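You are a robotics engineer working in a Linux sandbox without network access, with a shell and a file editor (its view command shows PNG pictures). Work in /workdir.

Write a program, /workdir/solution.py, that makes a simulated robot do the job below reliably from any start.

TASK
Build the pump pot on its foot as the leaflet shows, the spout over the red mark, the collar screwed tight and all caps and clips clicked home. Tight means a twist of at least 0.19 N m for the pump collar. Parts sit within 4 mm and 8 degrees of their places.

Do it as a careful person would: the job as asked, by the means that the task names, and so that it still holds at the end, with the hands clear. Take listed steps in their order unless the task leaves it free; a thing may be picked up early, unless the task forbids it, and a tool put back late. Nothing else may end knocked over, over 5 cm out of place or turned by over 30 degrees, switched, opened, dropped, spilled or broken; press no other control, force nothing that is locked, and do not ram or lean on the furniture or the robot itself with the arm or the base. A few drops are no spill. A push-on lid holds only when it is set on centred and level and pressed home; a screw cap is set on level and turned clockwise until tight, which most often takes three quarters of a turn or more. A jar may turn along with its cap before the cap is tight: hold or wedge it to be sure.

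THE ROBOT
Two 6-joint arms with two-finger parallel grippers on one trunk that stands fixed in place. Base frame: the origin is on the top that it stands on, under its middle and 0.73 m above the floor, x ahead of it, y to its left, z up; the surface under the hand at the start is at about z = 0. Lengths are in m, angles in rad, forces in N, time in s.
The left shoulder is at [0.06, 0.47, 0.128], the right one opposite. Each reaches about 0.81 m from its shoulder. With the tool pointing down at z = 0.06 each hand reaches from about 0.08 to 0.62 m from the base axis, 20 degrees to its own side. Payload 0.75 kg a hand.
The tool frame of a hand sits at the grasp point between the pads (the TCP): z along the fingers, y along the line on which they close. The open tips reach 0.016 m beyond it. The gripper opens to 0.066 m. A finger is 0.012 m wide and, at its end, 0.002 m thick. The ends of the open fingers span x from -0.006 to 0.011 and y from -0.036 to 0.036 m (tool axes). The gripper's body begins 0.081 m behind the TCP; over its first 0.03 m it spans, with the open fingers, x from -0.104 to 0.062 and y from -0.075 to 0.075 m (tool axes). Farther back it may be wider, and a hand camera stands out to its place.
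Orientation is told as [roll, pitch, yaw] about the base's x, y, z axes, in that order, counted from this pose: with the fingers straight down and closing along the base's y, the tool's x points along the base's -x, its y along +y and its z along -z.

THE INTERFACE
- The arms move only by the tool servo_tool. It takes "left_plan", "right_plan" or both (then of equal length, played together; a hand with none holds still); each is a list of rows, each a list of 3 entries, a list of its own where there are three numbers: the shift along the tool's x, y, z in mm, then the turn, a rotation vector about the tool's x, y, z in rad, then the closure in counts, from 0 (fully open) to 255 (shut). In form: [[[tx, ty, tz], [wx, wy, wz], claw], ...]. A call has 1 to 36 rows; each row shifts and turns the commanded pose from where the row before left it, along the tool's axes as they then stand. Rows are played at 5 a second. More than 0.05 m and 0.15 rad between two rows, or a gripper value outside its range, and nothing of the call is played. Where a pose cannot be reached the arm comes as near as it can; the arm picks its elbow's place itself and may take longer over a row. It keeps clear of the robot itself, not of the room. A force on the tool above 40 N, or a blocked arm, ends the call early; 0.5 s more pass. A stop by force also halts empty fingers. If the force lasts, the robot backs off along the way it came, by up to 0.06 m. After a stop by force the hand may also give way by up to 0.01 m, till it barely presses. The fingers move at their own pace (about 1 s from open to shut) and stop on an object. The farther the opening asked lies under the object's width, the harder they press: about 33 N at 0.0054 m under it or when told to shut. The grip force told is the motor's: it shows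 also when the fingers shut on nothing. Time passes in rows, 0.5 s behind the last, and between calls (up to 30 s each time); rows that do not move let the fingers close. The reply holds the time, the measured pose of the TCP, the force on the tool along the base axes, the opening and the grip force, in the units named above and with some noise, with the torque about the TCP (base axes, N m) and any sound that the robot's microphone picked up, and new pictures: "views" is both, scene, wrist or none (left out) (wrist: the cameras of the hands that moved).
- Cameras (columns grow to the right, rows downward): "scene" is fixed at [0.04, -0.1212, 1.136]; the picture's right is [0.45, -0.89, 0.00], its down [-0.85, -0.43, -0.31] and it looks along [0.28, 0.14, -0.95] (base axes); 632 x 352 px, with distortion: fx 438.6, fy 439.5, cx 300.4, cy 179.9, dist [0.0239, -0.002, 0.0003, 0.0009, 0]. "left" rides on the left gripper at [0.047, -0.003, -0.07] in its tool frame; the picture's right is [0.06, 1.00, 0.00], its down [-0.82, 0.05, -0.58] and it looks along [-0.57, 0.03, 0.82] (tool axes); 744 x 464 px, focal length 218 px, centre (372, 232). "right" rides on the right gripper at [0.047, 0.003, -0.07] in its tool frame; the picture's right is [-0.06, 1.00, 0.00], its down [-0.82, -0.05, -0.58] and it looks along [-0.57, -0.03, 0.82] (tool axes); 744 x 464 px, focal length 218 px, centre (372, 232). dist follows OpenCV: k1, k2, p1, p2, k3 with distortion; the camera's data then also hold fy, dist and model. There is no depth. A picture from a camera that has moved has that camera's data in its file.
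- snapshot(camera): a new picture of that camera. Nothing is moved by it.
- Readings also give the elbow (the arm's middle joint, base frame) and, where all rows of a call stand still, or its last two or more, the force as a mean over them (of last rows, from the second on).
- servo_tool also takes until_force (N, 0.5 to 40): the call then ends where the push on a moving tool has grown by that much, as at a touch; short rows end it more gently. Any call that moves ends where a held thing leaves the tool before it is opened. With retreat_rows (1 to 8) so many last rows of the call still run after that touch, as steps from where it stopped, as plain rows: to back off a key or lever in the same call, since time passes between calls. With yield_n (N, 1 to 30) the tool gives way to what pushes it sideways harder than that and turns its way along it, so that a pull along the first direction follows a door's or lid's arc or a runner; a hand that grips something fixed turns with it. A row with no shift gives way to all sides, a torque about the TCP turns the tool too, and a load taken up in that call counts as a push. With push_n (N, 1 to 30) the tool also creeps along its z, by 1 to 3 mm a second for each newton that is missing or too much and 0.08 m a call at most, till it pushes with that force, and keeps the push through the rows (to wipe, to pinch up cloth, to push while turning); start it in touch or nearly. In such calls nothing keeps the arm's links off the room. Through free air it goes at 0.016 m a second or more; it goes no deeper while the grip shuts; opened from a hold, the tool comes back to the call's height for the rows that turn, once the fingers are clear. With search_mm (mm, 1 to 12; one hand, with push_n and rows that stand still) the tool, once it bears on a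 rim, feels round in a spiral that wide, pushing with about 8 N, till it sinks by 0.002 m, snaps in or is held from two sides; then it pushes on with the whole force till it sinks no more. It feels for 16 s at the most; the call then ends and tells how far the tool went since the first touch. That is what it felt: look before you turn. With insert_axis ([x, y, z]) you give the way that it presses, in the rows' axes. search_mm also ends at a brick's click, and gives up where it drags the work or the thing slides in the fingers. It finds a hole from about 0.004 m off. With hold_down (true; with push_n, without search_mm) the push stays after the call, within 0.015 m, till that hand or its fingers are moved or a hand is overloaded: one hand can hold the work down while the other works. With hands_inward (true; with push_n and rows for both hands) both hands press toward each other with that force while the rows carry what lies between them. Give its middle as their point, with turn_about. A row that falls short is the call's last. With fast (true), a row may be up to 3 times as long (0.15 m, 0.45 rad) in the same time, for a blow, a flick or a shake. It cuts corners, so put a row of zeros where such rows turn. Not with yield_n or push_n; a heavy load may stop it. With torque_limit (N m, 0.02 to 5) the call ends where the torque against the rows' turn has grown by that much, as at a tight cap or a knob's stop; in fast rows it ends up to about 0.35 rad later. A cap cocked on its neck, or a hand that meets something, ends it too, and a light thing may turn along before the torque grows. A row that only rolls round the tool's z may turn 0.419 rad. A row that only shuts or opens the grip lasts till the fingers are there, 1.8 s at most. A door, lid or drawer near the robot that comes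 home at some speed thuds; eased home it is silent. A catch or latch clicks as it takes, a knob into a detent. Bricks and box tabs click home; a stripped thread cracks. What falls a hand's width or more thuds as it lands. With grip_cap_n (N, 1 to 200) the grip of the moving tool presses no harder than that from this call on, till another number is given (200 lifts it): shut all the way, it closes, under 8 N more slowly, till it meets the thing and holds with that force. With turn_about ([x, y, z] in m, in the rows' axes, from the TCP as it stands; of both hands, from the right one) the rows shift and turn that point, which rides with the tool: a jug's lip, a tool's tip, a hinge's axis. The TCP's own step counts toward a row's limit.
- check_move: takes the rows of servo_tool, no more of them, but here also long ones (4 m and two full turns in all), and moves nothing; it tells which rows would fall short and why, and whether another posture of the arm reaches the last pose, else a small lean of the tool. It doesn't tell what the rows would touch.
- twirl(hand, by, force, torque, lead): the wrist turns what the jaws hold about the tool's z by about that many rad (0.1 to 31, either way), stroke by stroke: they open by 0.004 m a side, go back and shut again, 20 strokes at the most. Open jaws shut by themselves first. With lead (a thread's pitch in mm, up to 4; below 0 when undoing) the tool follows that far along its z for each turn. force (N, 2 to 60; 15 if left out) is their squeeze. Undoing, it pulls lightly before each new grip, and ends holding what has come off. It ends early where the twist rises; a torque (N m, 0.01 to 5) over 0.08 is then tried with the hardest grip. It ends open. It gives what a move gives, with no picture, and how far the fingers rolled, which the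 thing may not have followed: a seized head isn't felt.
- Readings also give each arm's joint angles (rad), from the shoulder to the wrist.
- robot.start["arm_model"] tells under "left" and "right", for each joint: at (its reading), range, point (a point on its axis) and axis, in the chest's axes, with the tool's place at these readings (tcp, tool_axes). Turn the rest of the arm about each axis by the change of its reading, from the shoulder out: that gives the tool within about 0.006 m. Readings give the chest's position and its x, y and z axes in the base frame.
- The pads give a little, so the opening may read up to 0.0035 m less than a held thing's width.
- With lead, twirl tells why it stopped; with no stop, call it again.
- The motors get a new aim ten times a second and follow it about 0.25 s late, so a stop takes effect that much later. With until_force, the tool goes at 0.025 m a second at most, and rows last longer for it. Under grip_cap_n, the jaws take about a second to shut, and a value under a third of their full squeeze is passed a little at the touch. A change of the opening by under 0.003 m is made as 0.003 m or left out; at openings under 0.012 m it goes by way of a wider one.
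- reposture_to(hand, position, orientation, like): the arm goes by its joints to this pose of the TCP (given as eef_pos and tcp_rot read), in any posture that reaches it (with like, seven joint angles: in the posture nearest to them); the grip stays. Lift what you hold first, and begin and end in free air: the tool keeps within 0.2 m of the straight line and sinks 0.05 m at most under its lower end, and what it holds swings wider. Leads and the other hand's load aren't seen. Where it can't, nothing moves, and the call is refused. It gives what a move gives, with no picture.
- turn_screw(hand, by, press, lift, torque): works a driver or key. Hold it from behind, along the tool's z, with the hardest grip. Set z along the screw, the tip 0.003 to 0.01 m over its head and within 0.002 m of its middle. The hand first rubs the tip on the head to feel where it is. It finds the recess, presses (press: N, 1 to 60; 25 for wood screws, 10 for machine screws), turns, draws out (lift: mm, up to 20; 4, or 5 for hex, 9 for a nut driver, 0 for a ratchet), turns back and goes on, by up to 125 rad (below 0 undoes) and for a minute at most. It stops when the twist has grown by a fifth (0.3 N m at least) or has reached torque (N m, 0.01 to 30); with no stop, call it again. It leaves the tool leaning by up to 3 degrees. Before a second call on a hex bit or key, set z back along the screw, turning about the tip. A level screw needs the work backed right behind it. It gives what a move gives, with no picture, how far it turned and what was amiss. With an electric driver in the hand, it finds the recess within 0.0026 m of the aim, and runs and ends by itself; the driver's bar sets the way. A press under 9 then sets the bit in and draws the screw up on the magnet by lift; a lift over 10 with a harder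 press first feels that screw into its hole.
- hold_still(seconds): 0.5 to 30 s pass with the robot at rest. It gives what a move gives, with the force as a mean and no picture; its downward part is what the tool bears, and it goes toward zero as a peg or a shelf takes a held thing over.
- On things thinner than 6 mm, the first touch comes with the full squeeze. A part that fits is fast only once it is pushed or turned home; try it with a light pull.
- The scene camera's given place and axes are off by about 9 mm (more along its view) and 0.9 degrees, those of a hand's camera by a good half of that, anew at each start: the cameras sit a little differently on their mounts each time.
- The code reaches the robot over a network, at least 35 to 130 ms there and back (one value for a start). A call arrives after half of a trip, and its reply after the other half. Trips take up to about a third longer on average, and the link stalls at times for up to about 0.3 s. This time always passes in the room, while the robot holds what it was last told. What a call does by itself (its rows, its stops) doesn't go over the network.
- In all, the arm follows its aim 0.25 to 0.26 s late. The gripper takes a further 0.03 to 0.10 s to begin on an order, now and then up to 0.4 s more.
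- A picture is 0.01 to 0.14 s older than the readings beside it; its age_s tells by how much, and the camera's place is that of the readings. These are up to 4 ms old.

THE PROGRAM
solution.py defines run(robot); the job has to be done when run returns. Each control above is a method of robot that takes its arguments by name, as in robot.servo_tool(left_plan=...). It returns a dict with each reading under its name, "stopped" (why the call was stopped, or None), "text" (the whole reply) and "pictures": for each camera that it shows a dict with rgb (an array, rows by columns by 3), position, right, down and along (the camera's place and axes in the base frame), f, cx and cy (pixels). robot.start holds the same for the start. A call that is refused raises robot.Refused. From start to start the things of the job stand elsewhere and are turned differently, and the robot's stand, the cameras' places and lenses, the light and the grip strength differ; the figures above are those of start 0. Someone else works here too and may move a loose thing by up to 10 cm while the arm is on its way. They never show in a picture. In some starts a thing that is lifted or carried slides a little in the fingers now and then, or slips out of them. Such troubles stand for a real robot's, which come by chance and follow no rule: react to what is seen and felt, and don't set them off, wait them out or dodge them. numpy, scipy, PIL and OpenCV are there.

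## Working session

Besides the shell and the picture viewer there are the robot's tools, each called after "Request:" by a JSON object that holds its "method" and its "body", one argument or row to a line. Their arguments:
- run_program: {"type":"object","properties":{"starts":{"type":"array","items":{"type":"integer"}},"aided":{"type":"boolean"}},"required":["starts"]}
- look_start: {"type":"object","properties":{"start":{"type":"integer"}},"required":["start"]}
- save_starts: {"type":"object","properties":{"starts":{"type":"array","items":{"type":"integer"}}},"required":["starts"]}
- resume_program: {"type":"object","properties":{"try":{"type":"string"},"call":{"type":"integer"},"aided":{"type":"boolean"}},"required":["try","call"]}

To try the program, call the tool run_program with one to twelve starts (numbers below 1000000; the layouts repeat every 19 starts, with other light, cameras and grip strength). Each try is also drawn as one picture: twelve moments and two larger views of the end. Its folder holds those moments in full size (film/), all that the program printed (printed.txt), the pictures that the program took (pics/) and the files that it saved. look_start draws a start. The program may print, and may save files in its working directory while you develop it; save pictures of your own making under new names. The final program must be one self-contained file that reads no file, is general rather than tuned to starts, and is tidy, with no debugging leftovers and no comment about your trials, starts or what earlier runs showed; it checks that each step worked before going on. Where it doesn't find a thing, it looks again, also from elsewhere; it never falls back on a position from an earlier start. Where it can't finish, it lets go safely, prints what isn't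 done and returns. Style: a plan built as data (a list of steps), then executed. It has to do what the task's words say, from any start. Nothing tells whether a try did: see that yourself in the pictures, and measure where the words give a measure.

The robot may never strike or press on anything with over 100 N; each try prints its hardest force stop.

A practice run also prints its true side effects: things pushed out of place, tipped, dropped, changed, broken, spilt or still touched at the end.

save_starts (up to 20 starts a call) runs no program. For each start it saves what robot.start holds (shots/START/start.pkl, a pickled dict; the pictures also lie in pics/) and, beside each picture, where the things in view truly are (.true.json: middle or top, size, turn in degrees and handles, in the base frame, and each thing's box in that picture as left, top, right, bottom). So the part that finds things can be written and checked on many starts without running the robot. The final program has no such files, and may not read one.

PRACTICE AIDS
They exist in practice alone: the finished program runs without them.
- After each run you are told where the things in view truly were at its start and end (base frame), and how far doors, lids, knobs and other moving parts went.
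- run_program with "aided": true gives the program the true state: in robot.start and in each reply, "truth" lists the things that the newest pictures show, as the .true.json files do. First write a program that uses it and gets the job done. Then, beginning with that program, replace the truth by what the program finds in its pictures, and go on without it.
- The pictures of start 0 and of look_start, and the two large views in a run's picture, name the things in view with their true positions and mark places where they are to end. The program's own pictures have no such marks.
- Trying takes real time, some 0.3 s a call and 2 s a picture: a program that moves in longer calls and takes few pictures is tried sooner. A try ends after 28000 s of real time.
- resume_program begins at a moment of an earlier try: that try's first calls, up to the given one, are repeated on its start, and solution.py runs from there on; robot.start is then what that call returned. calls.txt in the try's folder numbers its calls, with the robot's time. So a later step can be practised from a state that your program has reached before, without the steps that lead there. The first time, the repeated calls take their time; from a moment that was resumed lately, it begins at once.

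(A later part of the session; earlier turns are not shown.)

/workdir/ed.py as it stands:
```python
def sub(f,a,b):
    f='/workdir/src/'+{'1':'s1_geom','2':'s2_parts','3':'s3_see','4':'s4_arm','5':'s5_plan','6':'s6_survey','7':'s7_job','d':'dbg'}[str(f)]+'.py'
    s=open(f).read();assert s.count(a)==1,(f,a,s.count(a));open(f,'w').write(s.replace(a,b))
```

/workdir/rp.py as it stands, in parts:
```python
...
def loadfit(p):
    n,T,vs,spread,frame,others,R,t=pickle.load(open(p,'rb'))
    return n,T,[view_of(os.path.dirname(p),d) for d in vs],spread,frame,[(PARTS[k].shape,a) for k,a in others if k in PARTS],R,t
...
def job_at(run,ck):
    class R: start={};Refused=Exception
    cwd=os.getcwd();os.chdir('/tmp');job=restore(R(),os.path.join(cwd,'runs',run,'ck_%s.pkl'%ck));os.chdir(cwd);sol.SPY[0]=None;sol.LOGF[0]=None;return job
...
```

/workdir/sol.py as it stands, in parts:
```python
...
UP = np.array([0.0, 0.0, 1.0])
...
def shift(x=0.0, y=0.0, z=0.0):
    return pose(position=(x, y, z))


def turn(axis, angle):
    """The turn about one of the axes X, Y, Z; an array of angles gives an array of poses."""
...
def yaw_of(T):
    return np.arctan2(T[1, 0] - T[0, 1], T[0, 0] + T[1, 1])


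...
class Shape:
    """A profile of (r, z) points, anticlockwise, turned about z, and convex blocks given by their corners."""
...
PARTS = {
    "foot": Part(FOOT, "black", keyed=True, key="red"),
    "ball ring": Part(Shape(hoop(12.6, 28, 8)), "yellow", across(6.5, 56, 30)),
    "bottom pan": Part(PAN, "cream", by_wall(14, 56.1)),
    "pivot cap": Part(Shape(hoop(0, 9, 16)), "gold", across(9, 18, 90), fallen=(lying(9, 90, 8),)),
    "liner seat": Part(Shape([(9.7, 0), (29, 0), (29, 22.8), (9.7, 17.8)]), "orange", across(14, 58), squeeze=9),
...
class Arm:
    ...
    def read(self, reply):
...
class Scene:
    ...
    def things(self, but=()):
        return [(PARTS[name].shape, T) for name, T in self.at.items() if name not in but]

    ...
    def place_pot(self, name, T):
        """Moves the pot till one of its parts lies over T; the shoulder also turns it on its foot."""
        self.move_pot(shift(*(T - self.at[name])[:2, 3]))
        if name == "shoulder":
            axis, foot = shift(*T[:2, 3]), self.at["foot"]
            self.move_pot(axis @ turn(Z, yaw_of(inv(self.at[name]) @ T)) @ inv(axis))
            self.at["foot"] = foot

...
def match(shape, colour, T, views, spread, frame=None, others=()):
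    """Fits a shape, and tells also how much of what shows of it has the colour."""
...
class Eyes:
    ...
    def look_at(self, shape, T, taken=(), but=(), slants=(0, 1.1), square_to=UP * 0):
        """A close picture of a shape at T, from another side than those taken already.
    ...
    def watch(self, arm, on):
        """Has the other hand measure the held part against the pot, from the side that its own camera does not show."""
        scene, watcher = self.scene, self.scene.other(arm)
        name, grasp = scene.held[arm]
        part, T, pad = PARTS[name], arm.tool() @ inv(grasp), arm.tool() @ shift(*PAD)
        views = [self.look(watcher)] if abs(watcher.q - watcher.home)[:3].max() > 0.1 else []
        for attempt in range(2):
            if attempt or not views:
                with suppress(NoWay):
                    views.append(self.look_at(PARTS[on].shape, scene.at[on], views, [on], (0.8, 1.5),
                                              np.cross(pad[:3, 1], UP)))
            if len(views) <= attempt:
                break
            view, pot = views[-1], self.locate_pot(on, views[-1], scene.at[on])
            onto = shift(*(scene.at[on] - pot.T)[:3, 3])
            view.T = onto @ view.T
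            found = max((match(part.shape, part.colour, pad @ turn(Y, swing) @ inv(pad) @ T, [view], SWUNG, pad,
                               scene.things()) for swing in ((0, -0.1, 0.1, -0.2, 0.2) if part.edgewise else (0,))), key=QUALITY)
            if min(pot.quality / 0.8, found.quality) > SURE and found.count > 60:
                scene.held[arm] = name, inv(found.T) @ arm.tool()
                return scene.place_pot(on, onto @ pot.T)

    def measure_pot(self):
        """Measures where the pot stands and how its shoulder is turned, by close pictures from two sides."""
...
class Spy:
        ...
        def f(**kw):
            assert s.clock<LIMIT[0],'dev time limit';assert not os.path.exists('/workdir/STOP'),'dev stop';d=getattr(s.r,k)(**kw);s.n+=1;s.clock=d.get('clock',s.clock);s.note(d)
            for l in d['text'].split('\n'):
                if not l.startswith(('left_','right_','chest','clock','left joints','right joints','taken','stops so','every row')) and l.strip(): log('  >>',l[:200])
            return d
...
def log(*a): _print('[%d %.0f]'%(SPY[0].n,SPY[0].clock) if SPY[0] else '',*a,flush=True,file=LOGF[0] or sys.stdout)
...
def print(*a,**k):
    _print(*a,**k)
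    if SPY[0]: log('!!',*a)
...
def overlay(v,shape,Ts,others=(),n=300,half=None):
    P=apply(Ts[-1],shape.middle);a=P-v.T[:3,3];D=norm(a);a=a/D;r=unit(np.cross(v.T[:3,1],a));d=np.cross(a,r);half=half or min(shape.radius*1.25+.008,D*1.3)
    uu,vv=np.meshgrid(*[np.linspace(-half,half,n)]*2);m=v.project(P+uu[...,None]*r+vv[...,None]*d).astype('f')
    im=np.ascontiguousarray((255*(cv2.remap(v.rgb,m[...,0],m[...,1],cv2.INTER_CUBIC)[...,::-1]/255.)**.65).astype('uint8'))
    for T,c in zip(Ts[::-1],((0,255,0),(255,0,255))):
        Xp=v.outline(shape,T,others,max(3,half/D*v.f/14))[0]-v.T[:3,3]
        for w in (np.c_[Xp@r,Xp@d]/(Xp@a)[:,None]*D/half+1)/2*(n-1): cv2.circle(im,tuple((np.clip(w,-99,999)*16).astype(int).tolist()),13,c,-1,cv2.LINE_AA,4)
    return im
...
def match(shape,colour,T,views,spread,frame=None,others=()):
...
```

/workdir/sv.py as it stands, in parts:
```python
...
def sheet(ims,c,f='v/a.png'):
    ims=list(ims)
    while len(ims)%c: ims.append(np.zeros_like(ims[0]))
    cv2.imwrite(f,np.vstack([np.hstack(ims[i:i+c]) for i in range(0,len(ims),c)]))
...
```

```bash
cd /workdir; export OMP_NUM_THREADS=1
python - <<'E'
from ed import sub
sub(6,'''            if attempt or not views:
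                with suppress(NoWay):
                    views.append(self.look_at(PARTS[on].shape, scene.at[on], views, [on], (0.8, 1.5),
                                              np.cross(pad[:3, 1], UP)))
''','''            for square_to in np.cross(pad[:3, 1], UP) * [[1], [0.45]]:
                with suppress(NoWay):
                    if len(views) == attempt:
                        views.append(self.look_at(PARTS[on].shape, scene.at[on], views, [on], (0.8, 1.5), square_to))
''')
E
cat src/s[0-9]*.py src/dbg.py > sol.py
ls -d runs/03[569]_*; grep -l BUILT runs/03[569]_*/printed.txt; grep 'fit align' runs/039_start57/log.txt | cut -c1-200| head; ls runs/039_start57/ck*; cat src/s2_parts.py
```

```text
runs/035_start19
runs/035_start21
runs/035_start22
runs/035_start25
runs/035_start26
runs/035_start28
runs/035_start29
runs/035_start30
runs/035_start32
runs/035_start34
runs/035_start35
runs/035_start36
runs/036_start20
runs/036_start23
runs/036_start24
runs/036_start27
runs/036_start31
runs/036_start32
runs/036_start33
runs/036_start36
runs/036_start37
runs/036_start38
runs/036_start45
runs/036_start53
runs/039_start57
runs/039_start59
runs/039_start61
runs/039_start62
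runs/039_start63
runs/039_start64
runs/039_start66
runs/039_start67
runs/039_start69
runs/039_start70
runs/039_start71
runs/039_start74
runs/035_start19/printed.txt
runs/035_start21/printed.txt
runs/035_start22/printed.txt
runs/035_start25/printed.txt
runs/035_start26/printed.txt
runs/035_start28/printed.txt
runs/035_start29/printed.txt
runs/035_start30/printed.txt
runs/035_start34/printed.txt
runs/035_start35/printed.txt
runs/036_start20/printed.txt
runs/036_start27/printed.txt
runs/036_start31/printed.txt
runs/036_start37/printed.txt
runs/036_start38/printed.txt
runs/036_start53/printed.txt
runs/039_start57/printed.txt
runs/039_start59/printed.txt
runs/039_start61/printed.txt
runs/039_start67/printed.txt
runs/039_start69/printed.txt
runs/039_start71/printed.txt
[1286 1647] fit align foot  m0.78 c0.63 n232 moved [-0.   0.7  0.4]° [-2.  -0.9  0.9]mm mid [258.7  20.8  16.7] tilt 0.7 true [260.  23.  16.] 0 -89.0
[1286 1647] fit align shoulder  m0.69 c0.70 n387 moved [ 0.   0.8 -1.3]° [-1.4 -1.6 -0.1]mm mid [266.2  21.2 181.1] tilt 0.5 true [267.  23. 181.] 0 -90.0
[1286 1647] fit align handle  m0.72 c0.87 n227 moved [ 0.4 -0.1 -0.5]° [-1.1  0.8 -1.3]mm mid [266.7  23.6 226.2] tilt 0.4
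runs/039_start57/ck_0.pkl
runs/039_start57/ck_1.pkl
runs/039_start57/ck_10.pkl
runs/039_start57/ck_11.pkl
runs/039_start57/ck_12.pkl
runs/039_start57/ck_13.pkl
runs/039_start57/ck_14.pkl
runs/039_start57/ck_15.pkl
runs/039_start57/ck_16.pkl
runs/039_start57/ck_17.pkl
runs/039_start57/ck_18.pkl
runs/039_start57/ck_19.pkl
runs/039_start57/ck_2.pkl
runs/039_start57/ck_20.pkl
runs/039_start57/ck_3.pkl
runs/039_start57/ck_4.pkl
runs/039_start57/ck_5.pkl
runs/039_start57/ck_6.pkl
runs/039_start57/ck_7.pkl
runs/039_start57/ck_8.pkl
runs/039_start57/ck_9.pkl


# ---------------------------------------------------------------- the parts

PAD = np.array([0.003, 0.0, 0.012])     # the point of the tool, just behind the fingertips, that a pinch is made at
FULL_OPEN = 0.0659
FINGER_ENDS = np.array([(-2.1, 0, 16), (8.3, 0, 16), (-5.7, 0, 4), (10.7, 0, 4)]) / 1000       # their corners


@dataclass
class Part:
    """A thing on the table. It stands on z = 0 of its own frame as it will stand in the pot."""
    shape: Shape
    colour: str
    pinches: tuple = ()     # (pose in the part with y along the closing line, width, pitches about that line)
    spins: int = 24         # in how many directions about its z it can be pinched
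    keyed: bool = False     # whether its turn about z matters in the pot
    squeeze: float = 200    # the most force that it is held with; little for what is soft
    rests: tuple = (np.eye(4),)     # the poses in which it can lie on the table
    fallen: tuple = ()      # those in which it may lie besides, after a fall
    cues: tuple = ()        # what it is looked for by, besides its colour
    alike: tuple = ()       # other poses that it can be taken in: end for end, or leant over by the closing fingers
    rise: float = 0.012     # how far it is lifted straight up
    weak_pinches: tuple = ()        # those that only do to move it to a better place
    tippy: bool = False     # whether it is stood on the table only as a last resort
    key: str = ""           # the colour of its blocks, if only they show how it is turned
    grooved: bool = False   # whether only its grooves tell which end is its top
    edgewise: bool = False  # whether the hand that holds it sees it edge on, and cannot tell how it swings

    def __post_init__(self):
        spun = turn(Z, np.arange(self.spins) * 2 * np.pi / self.spins)
        kinds = [(at, width, pitch) for at, width, pitches in [*self.pinches, *self.weak_pinches]
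                 for pitch in np.radians(pitches)]
        self.grasps = np.array([spun @ at @ turn(Y, np.pi + pitch) @ shift(*-PAD) for at, _, pitch in kinds])
        self.widths = np.array([width for _, width, _ in kinds])
        self.slants = np.array([pitch for _, _, pitch in kinds])
        self.marks = Shape(blocks=[block * 1000 for block in self.shape.blocks]) if self.key else None
        self.weak = np.where(np.arange(len(kinds)) < sum(len(pinch[2]) for pinch in self.pinches), 0, np.inf)[:, None]


def across(z, diameter, most=45):
    return [(shift(z=z / 1000), diameter / 1000, range(-most, most + 1, 15))]


def by_wall(z, radius, pitches=(-30, -15, 0, 15, 30)):
    return [(shift(0, side * radius / 1000, z / 1000), 0.003, pitches) for side in (-1, 1)]


def spout_sides(y, z):
    """Pinches across the spout; the steeper ones lie higher, so that no corner of a fingertip comes lower."""
    return [(shift(0, y / 1000, (z + 0.035 * abs(pitch)) / 1000) @ turn(Z, side * np.pi / 2), 0.0134, [pitch])
            for side in (-1, 1) for pitch in (-45, -30, -18, -12, -6, 0, 6, 12, 18, 30, 45)]


def hoop(inner, outer, height):
    return [(inner, 0), (outer - 0.7, 0), (outer, 0.9), (outer, height - 1), (outer - 0.8, height), (inner, height)]


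def lying(height, lean, along):
    """The pose of a part whose z leans by so many degrees, with the point so far along it at that height."""
    return shift(z=height / 1000) @ turn(Y, np.radians(lean)) @ shift(z=-along / 1000)


def end_for_end(height):
    return (shift(z=height / 1000) @ turn(X, np.pi),)


def mirrored(*blocks):
    return [[(side * x, y, z) for x, y, z in block] for block in blocks for side in (-1, 1)]


FOOT = Shape([(0, 0), (60, 0), (60, 6.5), (59.2, 7.6), (12, 7.6), (12, 13), (10.5, 14.5), (4.9, 14.5), (4.9, 29.7),
              (3.5, 31.5), (0, 31.5)], [[(x, y, z) for x, y in ((-11, -58), (11, -58), (0, -72)) for z in (0, 8)]])
PAN = Shape([(5.5, 0), (57.3, 0), (58, 1), (58, 27), (57.3, 28), (56, 28), (54.7, 26.5), (54.7, 4), (5.5, 4)])
LINER = Shape([(0, 0), (20.9, 0), (32.6, 8.4), (40.9, 17.6), (43.8, 29.4), (43.8, 86), (40.9, 98.6), (33.8, 108.6),
               (21, 113.4), (21, 133.7), (17.1, 133.7), (17.1, 108.6), (0, 108.6)])
SHOULDER = Shape([(55, 0), (58, 0), (58, 19.3), (56.4, 22.5), (28.2, 22.5), (28.2, 82.2), (25.9, 82.2), (25.9, 22.5),
                  (21.2, 22.5), (21.2, 19.5), (55, 19.5)],
                 mirrored(box(7.8, 10.7, -52.4, -31.1, 22.5, 31.2), box(35.7, 39, -10.5, 10.5, 22.5, 34.8),
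                          box(49.1, 52.4, -10.5, 10.5, 22.5, 34.8), box(39, 49.1, 7.8, 10.5, 22.5, 34.8),
                          box(39, 49.1, -10.5, -7.8, 22.5, 34.8)))
RISER = Shape([(0, 0), (4, 0), (4, 104.7), (12.7, 104.7), (16, 108.1), (16, 119.1), (23.3, 119.1), (23.3, 132.2),
               (22.4, 133), (0, 133)])
SPOUT = Shape(blocks=[prism([(26.7, 0), (26.7, 18.5), (-12, 18.5), (-26.7, 7.1), (-26.7, 0)], 6.7)])
BELLOWS = Shape([(11.9, 0), (23, 0), (24.5, 1.5), (24.5, 25.5), (23.6, 27.7), (13.4, 27.7), (11.9, 26)])
SPRING = Shape([(8.3, 0.7), (9.1, 0.7), (10.3, 1.9), (10.3, 25.1), (9.1, 26.3), (8.3, 26.3)])
PLATE = Shape([(0, 0), (24.7, 0), (24.7, 3.7), (15, 3.7), (15, 26.1), (13.5, 27.7), (0, 27.7)])
COLLAR = Shape([(29, 0), (31.9, 0), (31.9, 8.7), (27.9, 11.2), (27.9, 21.3), (15.6, 21.3), (15.6, 19), (26, 19),
                (29, 9)])
PRESS_CAP = Shape([(0, 0), (20.9, 0), (20.9, 11.4), (18.4, 13.7), (0, 13.7)])
HANDLE = Shape(blocks=mirrored(box(39.4, 48.9, -6.1, 6.1, 0, 115.6))
               + [prism([(-6.1, 115.6), (6.1, 115.6), (6.1, 126), (4.1, 128), (-4.1, 128), (-6.1, 126)], 48.9)])
HOLDER = Shape(blocks=[box(-57.9, 57.9, -19.8, 19.8, 0, 7)]
               + mirrored(box(30.3, 57.9, 8.3, 17.7, 7, 33), box(30.3, 57.9, -17.7, -8.3, 7, 33)))
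STAND = Shape([(0, 0), (35.6, 0), (35.6, 7.5), (34.6, 8.5), (11, 8.5), (11, 68.3), (10, 69.3), (6.6, 69.3),
               (4.6, 67.3), (4.6, 8.5), (0, 8.5)])

SHELF = Shape(blocks=[box(0, 12, -224, 224, 124, 136), box(24, 90, -218, -206, 0, 124), box(24, 90, 206, 218, 0, 124)])

JACKET_PINCHES = [(shift(-way * aside, side * 0.0527, z), 0.003, [way * pitch]) for way in (-1, 1) for side in (-1, 1)
                  for aside, z, pitch in ((0.004, 0.122, 38), (0.007, 0.126, 47), (0.008, 0.1285, 55))]
JACKET_PINCHES += [(end_for_end(130)[0] @ at, *rest) for at, *rest in JACKET_PINCHES + by_wall(116, 52.7)]
RISER_PINCHES = [(shift(z=z), 0.008, (-135, -120, -105, -90, -75, -60, -45, 45, 60, 75, 90, 105, 120, 135)) for z in (0.09, 0.055)]
SPOUT_PINCHES = [(turn(Z, half) @ shift(0.0038 * np.sin(np.radians(pitch)), 0, 0.0048 + 0.0038 * np.cos(np.radians(pitch))),
                   0.0534, [pitch]) for half in (0, np.pi) for slant in (30, 38, 45, 52, 60, 120, 128, 135, 142, 150)
                 for pitch in (-slant, slant)]
SPOUT_PINCHES += [(shift(0, 0.004, 0.0092) @ turn(Y, side * np.pi / 2) @ turn(Z, half * np.pi / 2) @ shift(z=0.002), 0.0185,
                   (-60, -52, -45, -38, -30, -15, 0, 15, 30, 38, 45, 52, 60)) for side in (-1, 1) for half in (-1, 1)]
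SPOUT_PINCHES += spout_sides(-4, 11.5)

PARTS = {
    "foot": Part(FOOT, "black", keyed=True, key="red"),
    "ball ring": Part(Shape(hoop(12.6, 28, 8)), "yellow", across(6.5, 56, 30)),
    "bottom pan": Part(PAN, "cream", by_wall(14, 56.1)),
    "pivot cap": Part(Shape(hoop(0, 9, 16)), "gold", across(9, 18, 90), fallen=(lying(9, 90, 8),)),
    "liner seat": Part(Shape([(9.7, 0), (29, 0), (29, 22.8), (9.7, 17.8)]), "orange", across(14, 58), squeeze=9),
    "glass liner": Part(LINER, "metal", across(121, 42, 90), fallen=(lying(43.8, 90, 60),)),
    "steel jacket": Part(Shape([(51.3, 0), (54, 0), (54, 130), (51.3, 130)]), "metal", by_wall(116, 52.7),
                         rests=(np.eye(4), lying(54, 90, 65)), grooved=True, cues=("bright",),
                         weak_pinches=JACKET_PINCHES),
    "trim band": Part(Shape(hoop(55, 58.3, 16)), "red", by_wall(14.5, 56.6, (-15, 0, 15))),
    "neck seal": Part(Shape(hoop(22.4, 27.8, 8)), "blue", by_wall(9, 25.1, (-15, -7, 0, 7, 15)),
                      weak_pinches=by_wall(8, 25.1, (-30, 30))),
    "shoulder": Part(SHOULDER, "cream", across(66, 56.4), keyed=True, key="cream"),
    "riser tube": Part(RISER, "black", across(127, 46.6, 90), weak_pinches=RISER_PINCHES, rests=(lying(13.6, 80.8, 67),), cues=("metal",)),
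    "spout": Part(SPOUT, "black", spout_sides(7, 17), weak_pinches=SPOUT_PINCHES, spins=1, keyed=True,
                  rests=(np.eye(4), lying(6.7, 90, 9), lying(6.7, -90, 9)), fallen=(lying(9.25, 180, 9.25),)),
    "bellows": Part(BELLOWS, "white", across(23, 49, 90), squeeze=12, fallen=(lying(24.5, 90, 14),)),
    "spring": Part(SPRING, "metal", across(21, 21.4, 90), fallen=(lying(10.7, 90, 13.5),), alike=end_for_end(27)),
    "push plate": Part(PLATE, "tan", across(20, 30)),
    "collar": Part(COLLAR, "black", across(16.5, 60, 30)),
    "press cap": Part(PRESS_CAP, "red", across(7.5, 41.8)),
    "handle": Part(HANDLE, "black", [(shift(z=0.123), 0.0122, range(-60, -14, 5))], spins=2, rise=0.034, tippy=True,
                   edgewise=True, alike=tuple(shift(z=0.013) @ turn(X, lean) @ shift(z=-0.013) for lean in (-0.11, 0.11))),
    "handle holder": Part(HOLDER, "wood", spins=2),
    "shelf": Part(SHELF, "wood"),
    "riser stand": Part(STAND, "metal"),
    "tower": Part(SHOULDER, "cream", [(shift(z=0.055), 0.0564, (-90, -80, -70, 70, 80, 90))]),
}
```

```bash
cd /workdir; sed -n 1,125p src/s5_plan.py
```

```text
# ---------------------------------------------------------------- where things are, and ways between them

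BACK_OFF = 0.055        # how far behind a grasp the hand comes in from and goes back to
RISE = 0.04             # from how high a part is set down on the table
ROOMY = 0.016           # how much wider than a part the fingers come in
PALM_ROOM = 0.19        # how far the robot keeps a hand from the foot of its own arm
STROKE = 5              # the length of a stroke round the collar, in 24ths of a turn
MAST = Shape([(0, 0), (50, 0), (50, 50), (42, 62), (38, 105), (0, 105)],
             [box(-26, 26, -26, 26, 95, 96) + box(-260, -100, -60, 60, 699, 700)])
ARM_BASE = Shape([(0, 0), (105, 0), (105, 22), (75, 22), (75, 85), (62, 185), (0, 185)])
LEAFLET = Shape(blocks=[[(x, y, z) for x, z in ((8, 121), (8, 138), (159, 400), (210, 400), (210, 121)) for y in (-228, 228)],
                        box(-3, 10, -228, 228, 121, 138)])
ROOM = Shape(blocks=[box(205, 400, -1200, 1200, 0, 900), box(95, 210, -600, 560, 0, 80), box(-70, 210, -1200, -655, 0, 450),
                     box(-700, 0, -1200, -745, 0, 300), box(-195, -135, -750, -660, 0, 145),
                     box(-700, 210, 600, 1200, 0, 60), box(-260, 210, 620, 1200, 0, 260),
                     box(-700, 210, 760, 1200, 0, 450)])      # wall, cartons and the neighbours' things, from the shelf
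UNSEEN = Shape(blocks=[box(-100, 900, -900, 900, 0, 150), box(-100, 900, 660, 900, 0, 450), box(-100, 900, -900, -660, 0, 450),
                       [(x, y, z) for x, z in ((470, 140), (620, 400), (900, 400), (900, 140)) for y in (-300, 400)]])


@dataclass
class Hold:
    """A way to hold a part at one place."""
    arm: Arm
    grasp: np.ndarray       # the tool in the part's frame
    width: float
    cost: float
    alike: np.ndarray       # the part as the hand takes it, in the frame of the part as it lies
    room: float             # how much wider than the part the fingers come in


def opening_for(width, room):
    return min(width + room, FULL_OPEN)


def best_of(costs, count):
    """The indices of the lowest finite costs."""
    return [np.unravel_index(k, costs.shape) for k in costs.argsort(None)[:count] if np.isfinite(costs.flat[k])]


class Scene:
    def __init__(self, arms):
        self.arms = arms
        self.at = {}        # the pose of each thing that is known and in no hand
        self.held = {}      # arm: (name of the part, the tool in the part's frame)
        self.room = [(UNSEEN, shift())]
        self.pot = ["foot"]     # the parts that have been put together
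        self.doubts = set()     # the things that may not be where they are thought to be
        self.slack = 0.0        # how much of the room that a hand is given round a grasp may be done without

    def other(self, arm):
        return self.arms[arm is self.arms[0]]

    def things(self, but=()):
        return [(PARTS[name].shape, T) for name, T in self.at.items() if name not in but]

    def in_hands(self):
        return [(PARTS[name].shape, arm.tool() @ inv(grasp)) for arm, (name, grasp) in self.held.items()]

    def fixtures(self):
        bases = [(ARM_BASE, shift(*(arm.shoulder + arm.errors[8:11])[:2])) for arm in self.arms]
        return bases + [(MAST, shift())] + self.room

    def add_to_pot(self, name, T):
        self.at[name] = T
        self.pot += [name] * (name not in self.pot)

    def move_pot(self, motion):
        for name in self.pot:
            self.at[name] = motion @ self.at[name]

    def place_pot(self, name, T):
        """Moves the pot till one of its parts lies over T; the shoulder also turns it on its foot."""
        self.move_pot(shift(*(T - self.at[name])[:2, 3]))
        if name == "shoulder":
            axis, foot = shift(*T[:2, 3]), self.at["foot"]
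            self.move_pot(axis @ turn(Z, yaw_of(inv(self.at[name]) @ T)) @ inv(axis))
            self.at["foot"] = foot

    def load(self, arm):
        """Balls in the tool's frame for the hand as it is, with what it holds."""
        balls = hand_balls(arm.width)
        if arm in self.held:
            name, grasp = self.held[arm]
            points = apply(inv(grasp), PARTS[name].shape.points)
            balls = np.vstack([balls, np.c_[points, np.zeros(len(points))]])
        return balls

    def clearance(self, arm, q, in_hand, things=None, mind_other=True, most=0.03):
        """The gap between an arm and all else for each row of joint angles, as far as it is under most."""
        middles, radii = arm.balls(q, in_hand)
        gaps = np.minimum(middles[..., 2] - radii, most)
        gaps[:, :4] = most
        corner0, corner1 = middles.min((0, 1)), middles.max((0, 1))
        for shape, T in self.fixtures() + (self.things() if things is None else things):
            middle = apply(T, shape.middle)
            if norm(middle - np.clip(middle, corner0, corner1)) < shape.radius + most + 0.06:
                local = apply(inv(T), middles)
                near = np.maximum(shape.low - local, local - shape.high).max(-1) < radii + most
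                near[:, :4] &= shape is not ARM_BASE
                gaps[near] = np.minimum(gaps[near], shape.distance(local[near]) - radii[np.nonzero(near)[1]])
        own = norm(middles[:, 10:, None] - middles[:, None, :3]).min(-1) - radii[10:] - 0.04
        gaps[:, 10:] = np.minimum(gaps[:, 10:], own)
        palm = (arm.tool(q) @ (-0.013, 0, -0.074, 1))[:, :3] - arm.shoulder * [1, 1, 0.48]
        gaps[:, 0] = np.minimum(np.hypot(norm(palm[:, :2]), np.maximum(palm[:, 2], 0)) - PALM_ROOM, most)
        if mind_other:
            other = self.other(arm)
            centres, sizes = other.balls(other.q, self.load(other))
            near = norm(centres - np.clip(centres, corner0, corner1)) < sizes + most + 0.06
            for centre, size in zip(centres[near], sizes[near]):
                gaps = np.minimum(gaps, norm(middles - centre) - radii - size)
        return gaps.min(1)

    def route(self, arm, goal, margin=0.02):
        """Waypoints from where the arm is to the goal that keep clear of everything: ways grow from both ends."""
        in_hand = self.load(arm)
        ends = np.array([arm.q, goal])
        end_gaps, end_tools, care = self.clearance(arm, ends, in_hand), arm.tool(ends), 1.0

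        def has_room(qs):
            away = norm(arm.tool(qs)[:, None, :3, 3] - end_tools[:, :3, 3])
            needed = np.minimum((end_gaps - 0.002 + 0.15 * care * away).min(1), margin * (0.4 + 0.6 * care))
            return self.clearance(arm, qs, in_hand) > needed
```

```bash
cd /workdir; export OMP_NUM_THREADS=1
cat > t46.py <<'E'
from rp import *
import re,sys,time
for run in sys.argv[1:]:
    L=open('runs/%s/log.txt'%run).read().split('\n')
    call=[re.match(r'\[(\d+)',l).group(1) for l in L if 'fit align shoulder' in l][0]
    p=glob.glob('runs/%s/fits/%04d_*shoulder.pkl'%(run,int(call)))[0]
    n,T,views,spread,frame,others,R,t=loadfit(p)
    for err in (0,.2,1.6,3.1):
        job=job_at(run,19);sc=job.scene;it=iter([views[1],views[2]])
        job.eyes.look_at=lambda *a,**k:next(it)
        sc.place_pot('shoulder',shift(.002,-.002)@sc.at['shoulder']@turn(Z,err));t0=time.time()
        try: job.eyes.measure_pot()
        except Trouble as e: print(e)
        print(run,err,'yaw %.1f (3-view %.1f, true %s)'%(np.degrees(yaw_of(sc.at['shoulder'])),np.degrees(yaw_of(R)),t and t['yaw']),(sc.at['shoulder']-R)[:3,3]*1e3,'%.1fs'%(time.time()-t0),flush=True)
E
(python t46.py 039_start57 039_start59 039_start61 > v/k1.txt 2>&1 &); python t46.py 039_start67 039_start69 039_start71 > v/k2.txt 2>&1; sleep 3; cat v/k1.txt v/k2.txt
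```

```text
039_start57 0 yaw -89.1 (3-view -90.0, true -90.0) [ 1.4 -0.3  0.1] 2.4s
039_start57 0.2 yaw 116.6 (3-view -90.0, true -90.0) [ 1.1 -0.2  0.1] 2.1s
039_start57 1.6 yaw -89.1 (3-view -90.0, true -90.0) [ 1.3 -0.3  0.1] 2.1s
039_start57 3.1 yaw -89.2 (3-view -90.0, true -90.0) [ 1.4 -0.4  0.1] 2.2s
039_start59 0 yaw -137.8 (3-view -12.4, true -12.0) [ 0.5  0.5 -0.2] 1.8s
039_start59 0.2 yaw 18.5 (3-view -12.4, true -12.0) [ 0.9  0.8 -0.2] 1.6s
039_start59 1.6 yaw -161.4 (3-view -12.4, true -12.0) [-1.2 -0.2 -0.2] 1.5s
039_start59 3.1 yaw -138.3 (3-view -12.4, true -12.0) [-2.6 -0.8 -0.2] 1.4s
the pot is not where it was
039_start61 0 yaw 78.9 (3-view -173.1, true -174.0) [-2.7 -0.5 -0.2] 2.4s
the pot is not where it was
039_start61 0.2 yaw 79.3 (3-view -173.1, true -174.0) [-1.2 -2.6 -0.2] 2.4s
the pot is not where it was
039_start61 1.6 yaw -103.0 (3-view -173.1, true -174.0) [-2.8 -4.  -0.2] 2.6s
the pot is not where it was
039_start61 3.1 yaw 79.6 (3-view -173.1, true -174.0) [-0.6  0.6 -0.2] 2.2s
039_start67 0 yaw 90.0 (3-view -91.5, true -90.0) [ 0.6 -0.1  0.1] 2.2s
039_start67 0.2 yaw 89.8 (3-view -91.5, true -90.0) [0.9 0.2 0.1] 1.9s
039_start67 1.6 yaw -155.7 (3-view -91.5, true -90.0) [ 0.7 -0.3  0.1] 2.0s
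039_start67 3.1 yaw 90.0 (3-view -91.5, true -90.0) [ 0.6 -0.1  0.1] 2.1s
039_start69 0 yaw -171.8 (3-view -173.4, true -173.0) [ 3.1  0.8 -0.1] 1.6s
039_start69 0.2 yaw -159.7 (3-view -173.4, true -173.0) [-1.3 -3.6 -0.1] 2.3s
039_start69 1.6 yaw 139.1 (3-view -173.4, true -173.0) [ 1.2 -1.6 -0.1] 1.5s
039_start69 3.1 yaw -136.8 (3-view -173.4, true -173.0) [ 2.5  0.2 -0.1] 1.3s
039_start71 0 yaw -97.2 (3-view -84.8, true -85.0) [-0.7  0.7  0.3] 1.6s
039_start71 0.2 yaw -98.1 (3-view -84.8, true -85.0) [-0.4  0.5  0.3] 2.0s
039_start71 1.6 yaw -94.3 (3-view -84.8, true -85.0) [ 2.8 -0.4  0.3] 2.2s
039_start71 3.1 yaw -105.7 (3-view -84.8, true -85.0) [-1.6  0.9  0.3] 2.2s
```

```bash
cd /workdir; export OMP_NUM_THREADS=1; sed -n 1,199p src/s3_see.py
```

```text
# ---------------------------------------------------------------- pictures

SWELL = 0.5     # pixels
SPHERE = unit(np.array([p for p in np.ndindex(3, 3, 3) if p != (1, 1, 1)]) - 1.0)


def fingertips(width):
    """The front half of the two fingers, in the tool's frame."""
    half = width * 500
    return Shape(blocks=[[(x, side * half, 16) for x in (-2.1, 8.3)]
                         + [(x, side * (half + y), -32) for x in (-16.6, 17.9) for y in (3.4, 21)] for side in (-1, 1)])


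def finger_backs(width):
    half = width * 500
    return Shape(blocks=[[(x, side * (half + y), z) for z, xs, ys in ((-30, (-17, 18), (2.5, 22)),
                                                                      (-52, (-28, 29), (4.5, 29)),
                                                                      (-62, (-28, 29), (5, 29)))
                          for x in xs for y in ys] for side in (-1, 1)])


def camera_pose(picture):
    axes = np.c_[picture["right"], picture["down"], picture["along"]]
    return pose(Rotation.from_matrix(axes).as_matrix(), picture["position"])


class View:
    """A picture of an arm's camera, the pose T of that camera, and the pixels that the robot itself leaves free."""

    def __init__(self, picture, arm, balls):
        self.rgb, self.f = picture["rgb"], picture["f"]
        self.centre = np.array([picture["cx"], picture["cy"]]) - 0.5
        self.arm, self.q, self.width, self.balls = arm, arm.q, arm.width, balls
        self.shades = None
        self.orient()

    def orient(self):
        """Places the camera by the arm's calibration as it now stands."""
        self.tool = self.arm.tool(self.q)
        self.T = self.tool @ self.arm.lens()
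        self.own = [(fingertips(self.width + 0.001), self.tool)]
        self.free = np.pad(np.ones_like(self.rgb[8:, 8:, 0]), 4)
        for corners in finger_backs(self.width).blocks:
            self.mask(apply(self.tool, corners))
        for *middle, radius in self.balls:
            self.mask(middle + SPHERE * radius)

    def pixels(self, local):
        return local[..., :2] / np.maximum(local[..., 2:], 1e-3) * self.f + self.centre

    def project(self, points):
        return self.pixels(apply(inv(self.T), points))

    def mask(self, points):
        """Takes the convex hull of the points out of the free pixels."""
        local = apply(inv(self.T), points)
        if (local[:, 2] > 0.004).sum() > 2:
            corners = np.clip(self.pixels(local[local[:, 2] > 0.004]), -3e4, 3e4).astype(np.int32)
            cv2.fillConvexPoly(self.free, cv2.convexHull(corners), 0)

    def without(self, things):
        """The same view with the pixels of these things taken out."""
        view = copy(self)
        view.free = np.ones_like(self.free)
        for shape, T in things:
            for piece in shape.pieces:
                view.mask(apply(T, piece))
        view.free = self.free & cv2.erode(view.free, np.ones((5, 5), np.uint8))
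        return view

    def pick(self, image, uv):
        rows, columns = self.free.shape
        return image[np.clip(uv[..., 1] + 0.5, 0, rows - 1).astype(int), np.clip(uv[..., 0] + 0.5, 0, columns - 1).astype(int)]

    def sees(self, uv):
        return self.pick(self.free, uv) > 0

    def outline(self, shape, T, others=(), spacing=3.0):
        """Where the edges of a shape at T show: points in the base frame, their pixels and normals there."""
        M = inv(self.T) @ T
        eye = inv(M)[:3, 3]
        step = spacing * max(norm(eye - shape.middle), 0.06) / self.f
        points, tangents, normals, rim = shape.edges(eye, step)
        local = apply(M, points)
        uv = self.pixels(local)
        keep = (local[:, 2] > 0.01) & self.sees(uv)
        middle = apply(T, shape.middle) - self.T[:3, 3]
        for other, at in list(others) + self.own:
            there = apply(at, other.middle) - self.T[:3, 3]
            nearest = middle * np.clip(there @ middle / (middle @ middle), 0, 1)
            if keep.any() and norm(there - nearest) < other.radius + shape.radius:
                into = inv(at) @ T
                keep[keep] = ~other.hides(apply(into, eye), apply(into, points[keep] + normals[keep] * 5e-4))
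        points, tangents, normals, rim, local, uv = (a[keep] for a in (points, tangents, normals, rim, local, uv))
        across_edge = unit(self.pixels(local + tangents @ M[:3, :3].T * 1e-4) - uv)[:, ::-1] * [1, -1]
        outward = self.pixels(local + normals @ M[:3, :3].T * 1e-4) - uv
        across_edge *= np.where((outward * across_edge).sum(1) < 0, -1, 1)[:, None]
        return apply(T, points), uv, across_edge, rim

    def sample(self, image, uv):
        flat = uv.reshape(len(uv), -1, 2).astype(np.float32)
        values = cv2.remap(image, flat, None, cv2.INTER_CUBIC, borderMode=cv2.BORDER_REPLICATE)
        return values.reshape(uv.shape[:-1] + image.shape[2:])

    def steps(self, uv, normals, reach):
        """The steps in colour along each normal, every half pixel out to the reach: offsets and strengths."""
        d = np.arange(-reach - 1.25, reach + 1.3, 0.5)
        beside = np.array([-1.3, 0, 1.3])[:, None] * (normals[:, ::-1] * [1, -1])[:, None, None]
        colours = self.sample(self.rgb.astype(np.float32),
                              uv[:, None, None] + d[:, None, None] * normals[:, None, None] + beside).mean(2)
        rise = norm(colours[:, 3:] - colours[:, :-3])
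        before, here, after = rise[:, :-2], rise[:, 1:-1], rise[:, 2:]
        peak = (here > before) & (here >= after)
        offsets = d[1:-4] + 0.75 + 0.25 * peak * (before - after) / np.minimum(before - 2 * here + after, -1e-6)
        contrast = here / (6 + 0.1 * colours.mean(2)[:, 2:-3])
        return offsets, peak * contrast ** 2 / (1 + contrast ** 2)

    def gradients(self, points, normals):
        """How many pixels each edge point moves along its normal for a shift of 1 m along each base axis."""
        local = apply(inv(self.T), points)
        slope = np.c_[normals, -(normals * local[:, :2]).sum(1) / local[:, 2]] * self.f / local[:, 2:]
        return slope @ self.T[:3, :3].T


def nearest_steps(offsets, strengths, blur):
    """For every place along each normal: the step that draws an edge there most, and its strength."""
    count = offsets.shape[1]
    best, drawn, strength = np.zeros(offsets.shape), offsets.copy(), np.zeros(offsets.shape)
    for k in range(-min(int(5 * blur), count - 1), min(int(5 * blur), count - 1) + 1):
        here, there = np.s_[:, max(-k, 0):count - max(k, 0)], np.s_[:, max(k, 0):count + min(k, 0)]
        pull = strengths[there] * np.exp(-0.5 * (k / 2 / blur) ** 2)
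        wins = pull > best[here]
        for table, value in ((best, pull), (drawn, offsets[there]), (strength, strengths[there])):
            np.copyto(table[here], value, where=wins)
    return drawn, strength


@dataclass
class Fit:
    T: np.ndarray
    match: float = 0.0      # the share of the edges that the pictures bear out
    count: int = 0          # how many edge points were in view
    colour: float = 0.0     # the share of them that have the part's colour
    doubt: float = 1.0      # how much better than a likely pose this one has to fit

    @property
    def quality(self):
        return self.match * self.colour

    @property
    def worth(self):
        return self.quality / self.doubt


QUALITY, WORTH = attrgetter("quality"), attrgetter("worth")


def fit(shape, T, views, spread, frame=None, others=()):
    """Moves a shape from T till its edges lie on those of the pictures.

    The spread says how far it may be off: three turns and three shifts in the given frame, or in the base's axes
    about its middle. Many guesses are drawn to the edges together, and the best one is kept. The outline may also
    swell a little, as blur makes it, so that the size that a thing shows in does not count for too much.
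    """
    frame = pose(position=apply(T, shape.middle)) if frame is None else frame
    spread, state, result = np.r_[spread, SWELL], np.zeros(7), Fit(T)
    for guesses, scatter, farthest in ((150, 1.0, 36), (40, 0.3, 10), (1, 0.0, 4), (1, 0.0, 3)):
        moved, swell = frame @ twist((state * spread)[:6]), state[6] * SWELL
        seen = [(view, *view.outline(shape, moved @ inv(frame) @ T, others, 4.5 if guesses > 1 else 3.0))
                for view in views]
        seen = [(view, points, uv + swell * rim[:, None] * normals, normals, rim)
                for view, points, uv, normals, rim in seen if len(points) > 3]
        if not seen:
            return Fit(T)
        slopes = np.vstack([view.gradients(points, normals) for view, points, _, normals, _ in seen]) @ frame[:3, :3]
        levers = (np.vstack([entry[1] for entry in seen]) - moved[:3, 3]) @ frame[:3, :3]
        J = np.c_[np.cross(levers, slopes), slopes, np.concatenate([entry[4] for entry in seen])] * spread
        reach = int(np.clip(2.5 * scatter * np.percentile(norm(J), 90) + 3, 3, farthest))
        offsets, strengths = map(np.vstack, zip(*(view.steps(uv, n, reach) for view, _, uv, n, _ in seen)))
        trust = min(1.0, 60 / len(J))
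        tried = RANDOM.normal(0, scatter, (guesses, 7))
        tried[0] = 0
        products, rows = (J[:, :, None] * J[:, None]).reshape(-1, 49), np.arange(len(J))
        for blur in (min(reach / 4, 4.0), min(reach / 5, 2.2), 1.2 if guesses > 1 else 0.8):
            drawn, strength = nearest_steps(offsets, strengths, blur)
            for _ in range(3):
                at = tried @ J.T
                column = np.clip(2 * (at + reach) + 0.5, 0, 4 * reach).astype(int)
                miss = drawn[rows, column] - at
                weight = strength[rows, column] * np.exp(-0.5 * (miss / blur) ** 2)
                score = weight.sum(1) * trust - 0.5 * ((state + tried) ** 2).sum(1)
                gain = trust * 2 / blur ** 2
                tried = tried + np.linalg.solve((weight @ products).reshape(-1, 7, 7) * gain + np.eye(7),
                                                ((weight * miss) @ J * gain - state - tried)[..., None])[..., 0]
        state = state + tried[score.argmax()]
        result = Fit(frame @ twist((state * spread)[:6]) @ inv(frame) @ T, weight[score.argmax()].mean(), len(J))
    return result
```

```bash
cd /workdir; export OMP_NUM_THREADS=1
cat > t47.py <<'E'
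from rp import *
from sv import sheet
import re,sys,time
ims=[]
for run in sys.argv[1:]:
    L=open('runs/%s/log.txt'%run).read().split('\n')
    call=[re.match(r'\[(\d+)',l).group(1) for l in L if 'fit align shoulder' in l][0]
    p=glob.glob('runs/%s/fits/%04d_*shoulder.pkl'%(run,int(call)))[0]
    n,T,views,spread,frame,others,R,t=loadfit(p);part=PARTS['shoulder']
    job=job_at(run,19);sc=job.scene;sc.place_pot('shoulder',R)
    body = Shape(part.shape.profile * 1000)
    V=views[1:2]
    o=[(body, R), *sc.things(['shoulder'])]
    print(run,' '.join('%d:%.2f/%.2f/%d'%(k*15,f.match,f.colour,f.count) for k in range(24) for f in [match(part.marks, part.key, R @ turn(Z,k*np.pi/12), V, [1e-4, 1e-4, 0.1, 3e-4, 3e-4, 3e-4], R, o)]))
    ims+=[overlay(v,part.marks,[R],o,n=450) for v in views[1:]]
sheet(ims,4)
E
python t47.py 039_start59 039_start61 039_start67 039_start71
```

```text
039_start59 0:0.09/0.08/139 15:0.09/0.07/141 30:0.13/0.07/155 45:0.14/0.09/156 60:0.17/0.11/159 75:0.21/0.06/98 90:0.11/0.11/79 105:0.11/0.07/87 120:0.16/0.07/95 135:0.14/0.09/110 150:0.14/0.08/108 165:0.17/0.08/85 180:0.09/0.08/108 195:0.11/0.10/108 210:0.14/0.10/101 225:0.16/0.06/113 240:0.18/0.11/109 255:0.26/0.03/61 270:0.10/0.02/57 285:0.11/0.02/90 300:0.10/0.04/120 315:0.11/0.06/139 330:0.10/0.05/138 345:0.12/0.08/108
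039_start61 0:0.16/0.09/132 15:0.15/0.08/130 30:0.14/0.17/129 45:0.09/0.22/115 60:0.14/0.48/87 75:0.19/0.50/87 90:0.15/0.24/71 105:0.13/0.01/33 120:0.29/0.02/46 135:0.24/0.00/43 150:0.28/0.01/42 165:0.20/0.02/69 180:0.22/0.02/68 195:0.11/0.01/106 210:0.11/0.14/103 225:0.10/0.37/109 240:0.15/0.40/59 255:0.14/0.40/57 270:0.25/0.22/72 285:0.25/0.18/65 300:0.24/0.09/74 315:0.15/0.28/89 330:0.20/0.25/91 345:0.17/0.19/101
039_start67 0:0.18/0.67/142 15:0.13/0.55/75 30:0.08/0.73/61 45:0.12/0.80/100 60:0.14/0.77/101 75:0.15/0.75/66 90:0.13/0.61/63 105:0.14/0.59/50 120:0.13/0.60/49 135:0.17/0.69/56 150:0.20/0.59/51 165:0.22/0.63/102 180:0.21/0.67/102 195:0.10/0.61/47 210:0.21/0.54/49 225:0.08/0.67/46 240:0.06/0.75/57 255:0.11/0.64/49 270:0.19/0.51/59 285:0.33/0.37/57 300:0.33/0.36/57 315:0.15/0.75/65 330:0.14/0.71/74 345:0.16/0.71/114
039_start71 0:0.35/0.40/64 15:0.20/0.28/74 30:0.16/0.27/85 45:0.10/0.53/144 60:0.07/0.53/138 75:0.14/0.45/146 90:0.17/0.39/167 105:0.10/0.37/184 120:0.11/0.39/193 135:0.06/0.56/178 150:0.09/0.61/146 165:0.16/0.42/99 180:0.23/0.35/103 195:0.17/0.21/92 210:0.14/0.23/96 225:0.05/0.31/115 240:0.06/0.33/100 255:0.06/0.33/83 270:0.07/0.35/105 285:0.11/0.44/134 300:0.11/0.45/135 315:0.11/0.75/95 330:0.11/0.76/94 345:0.27/0.46/49
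```

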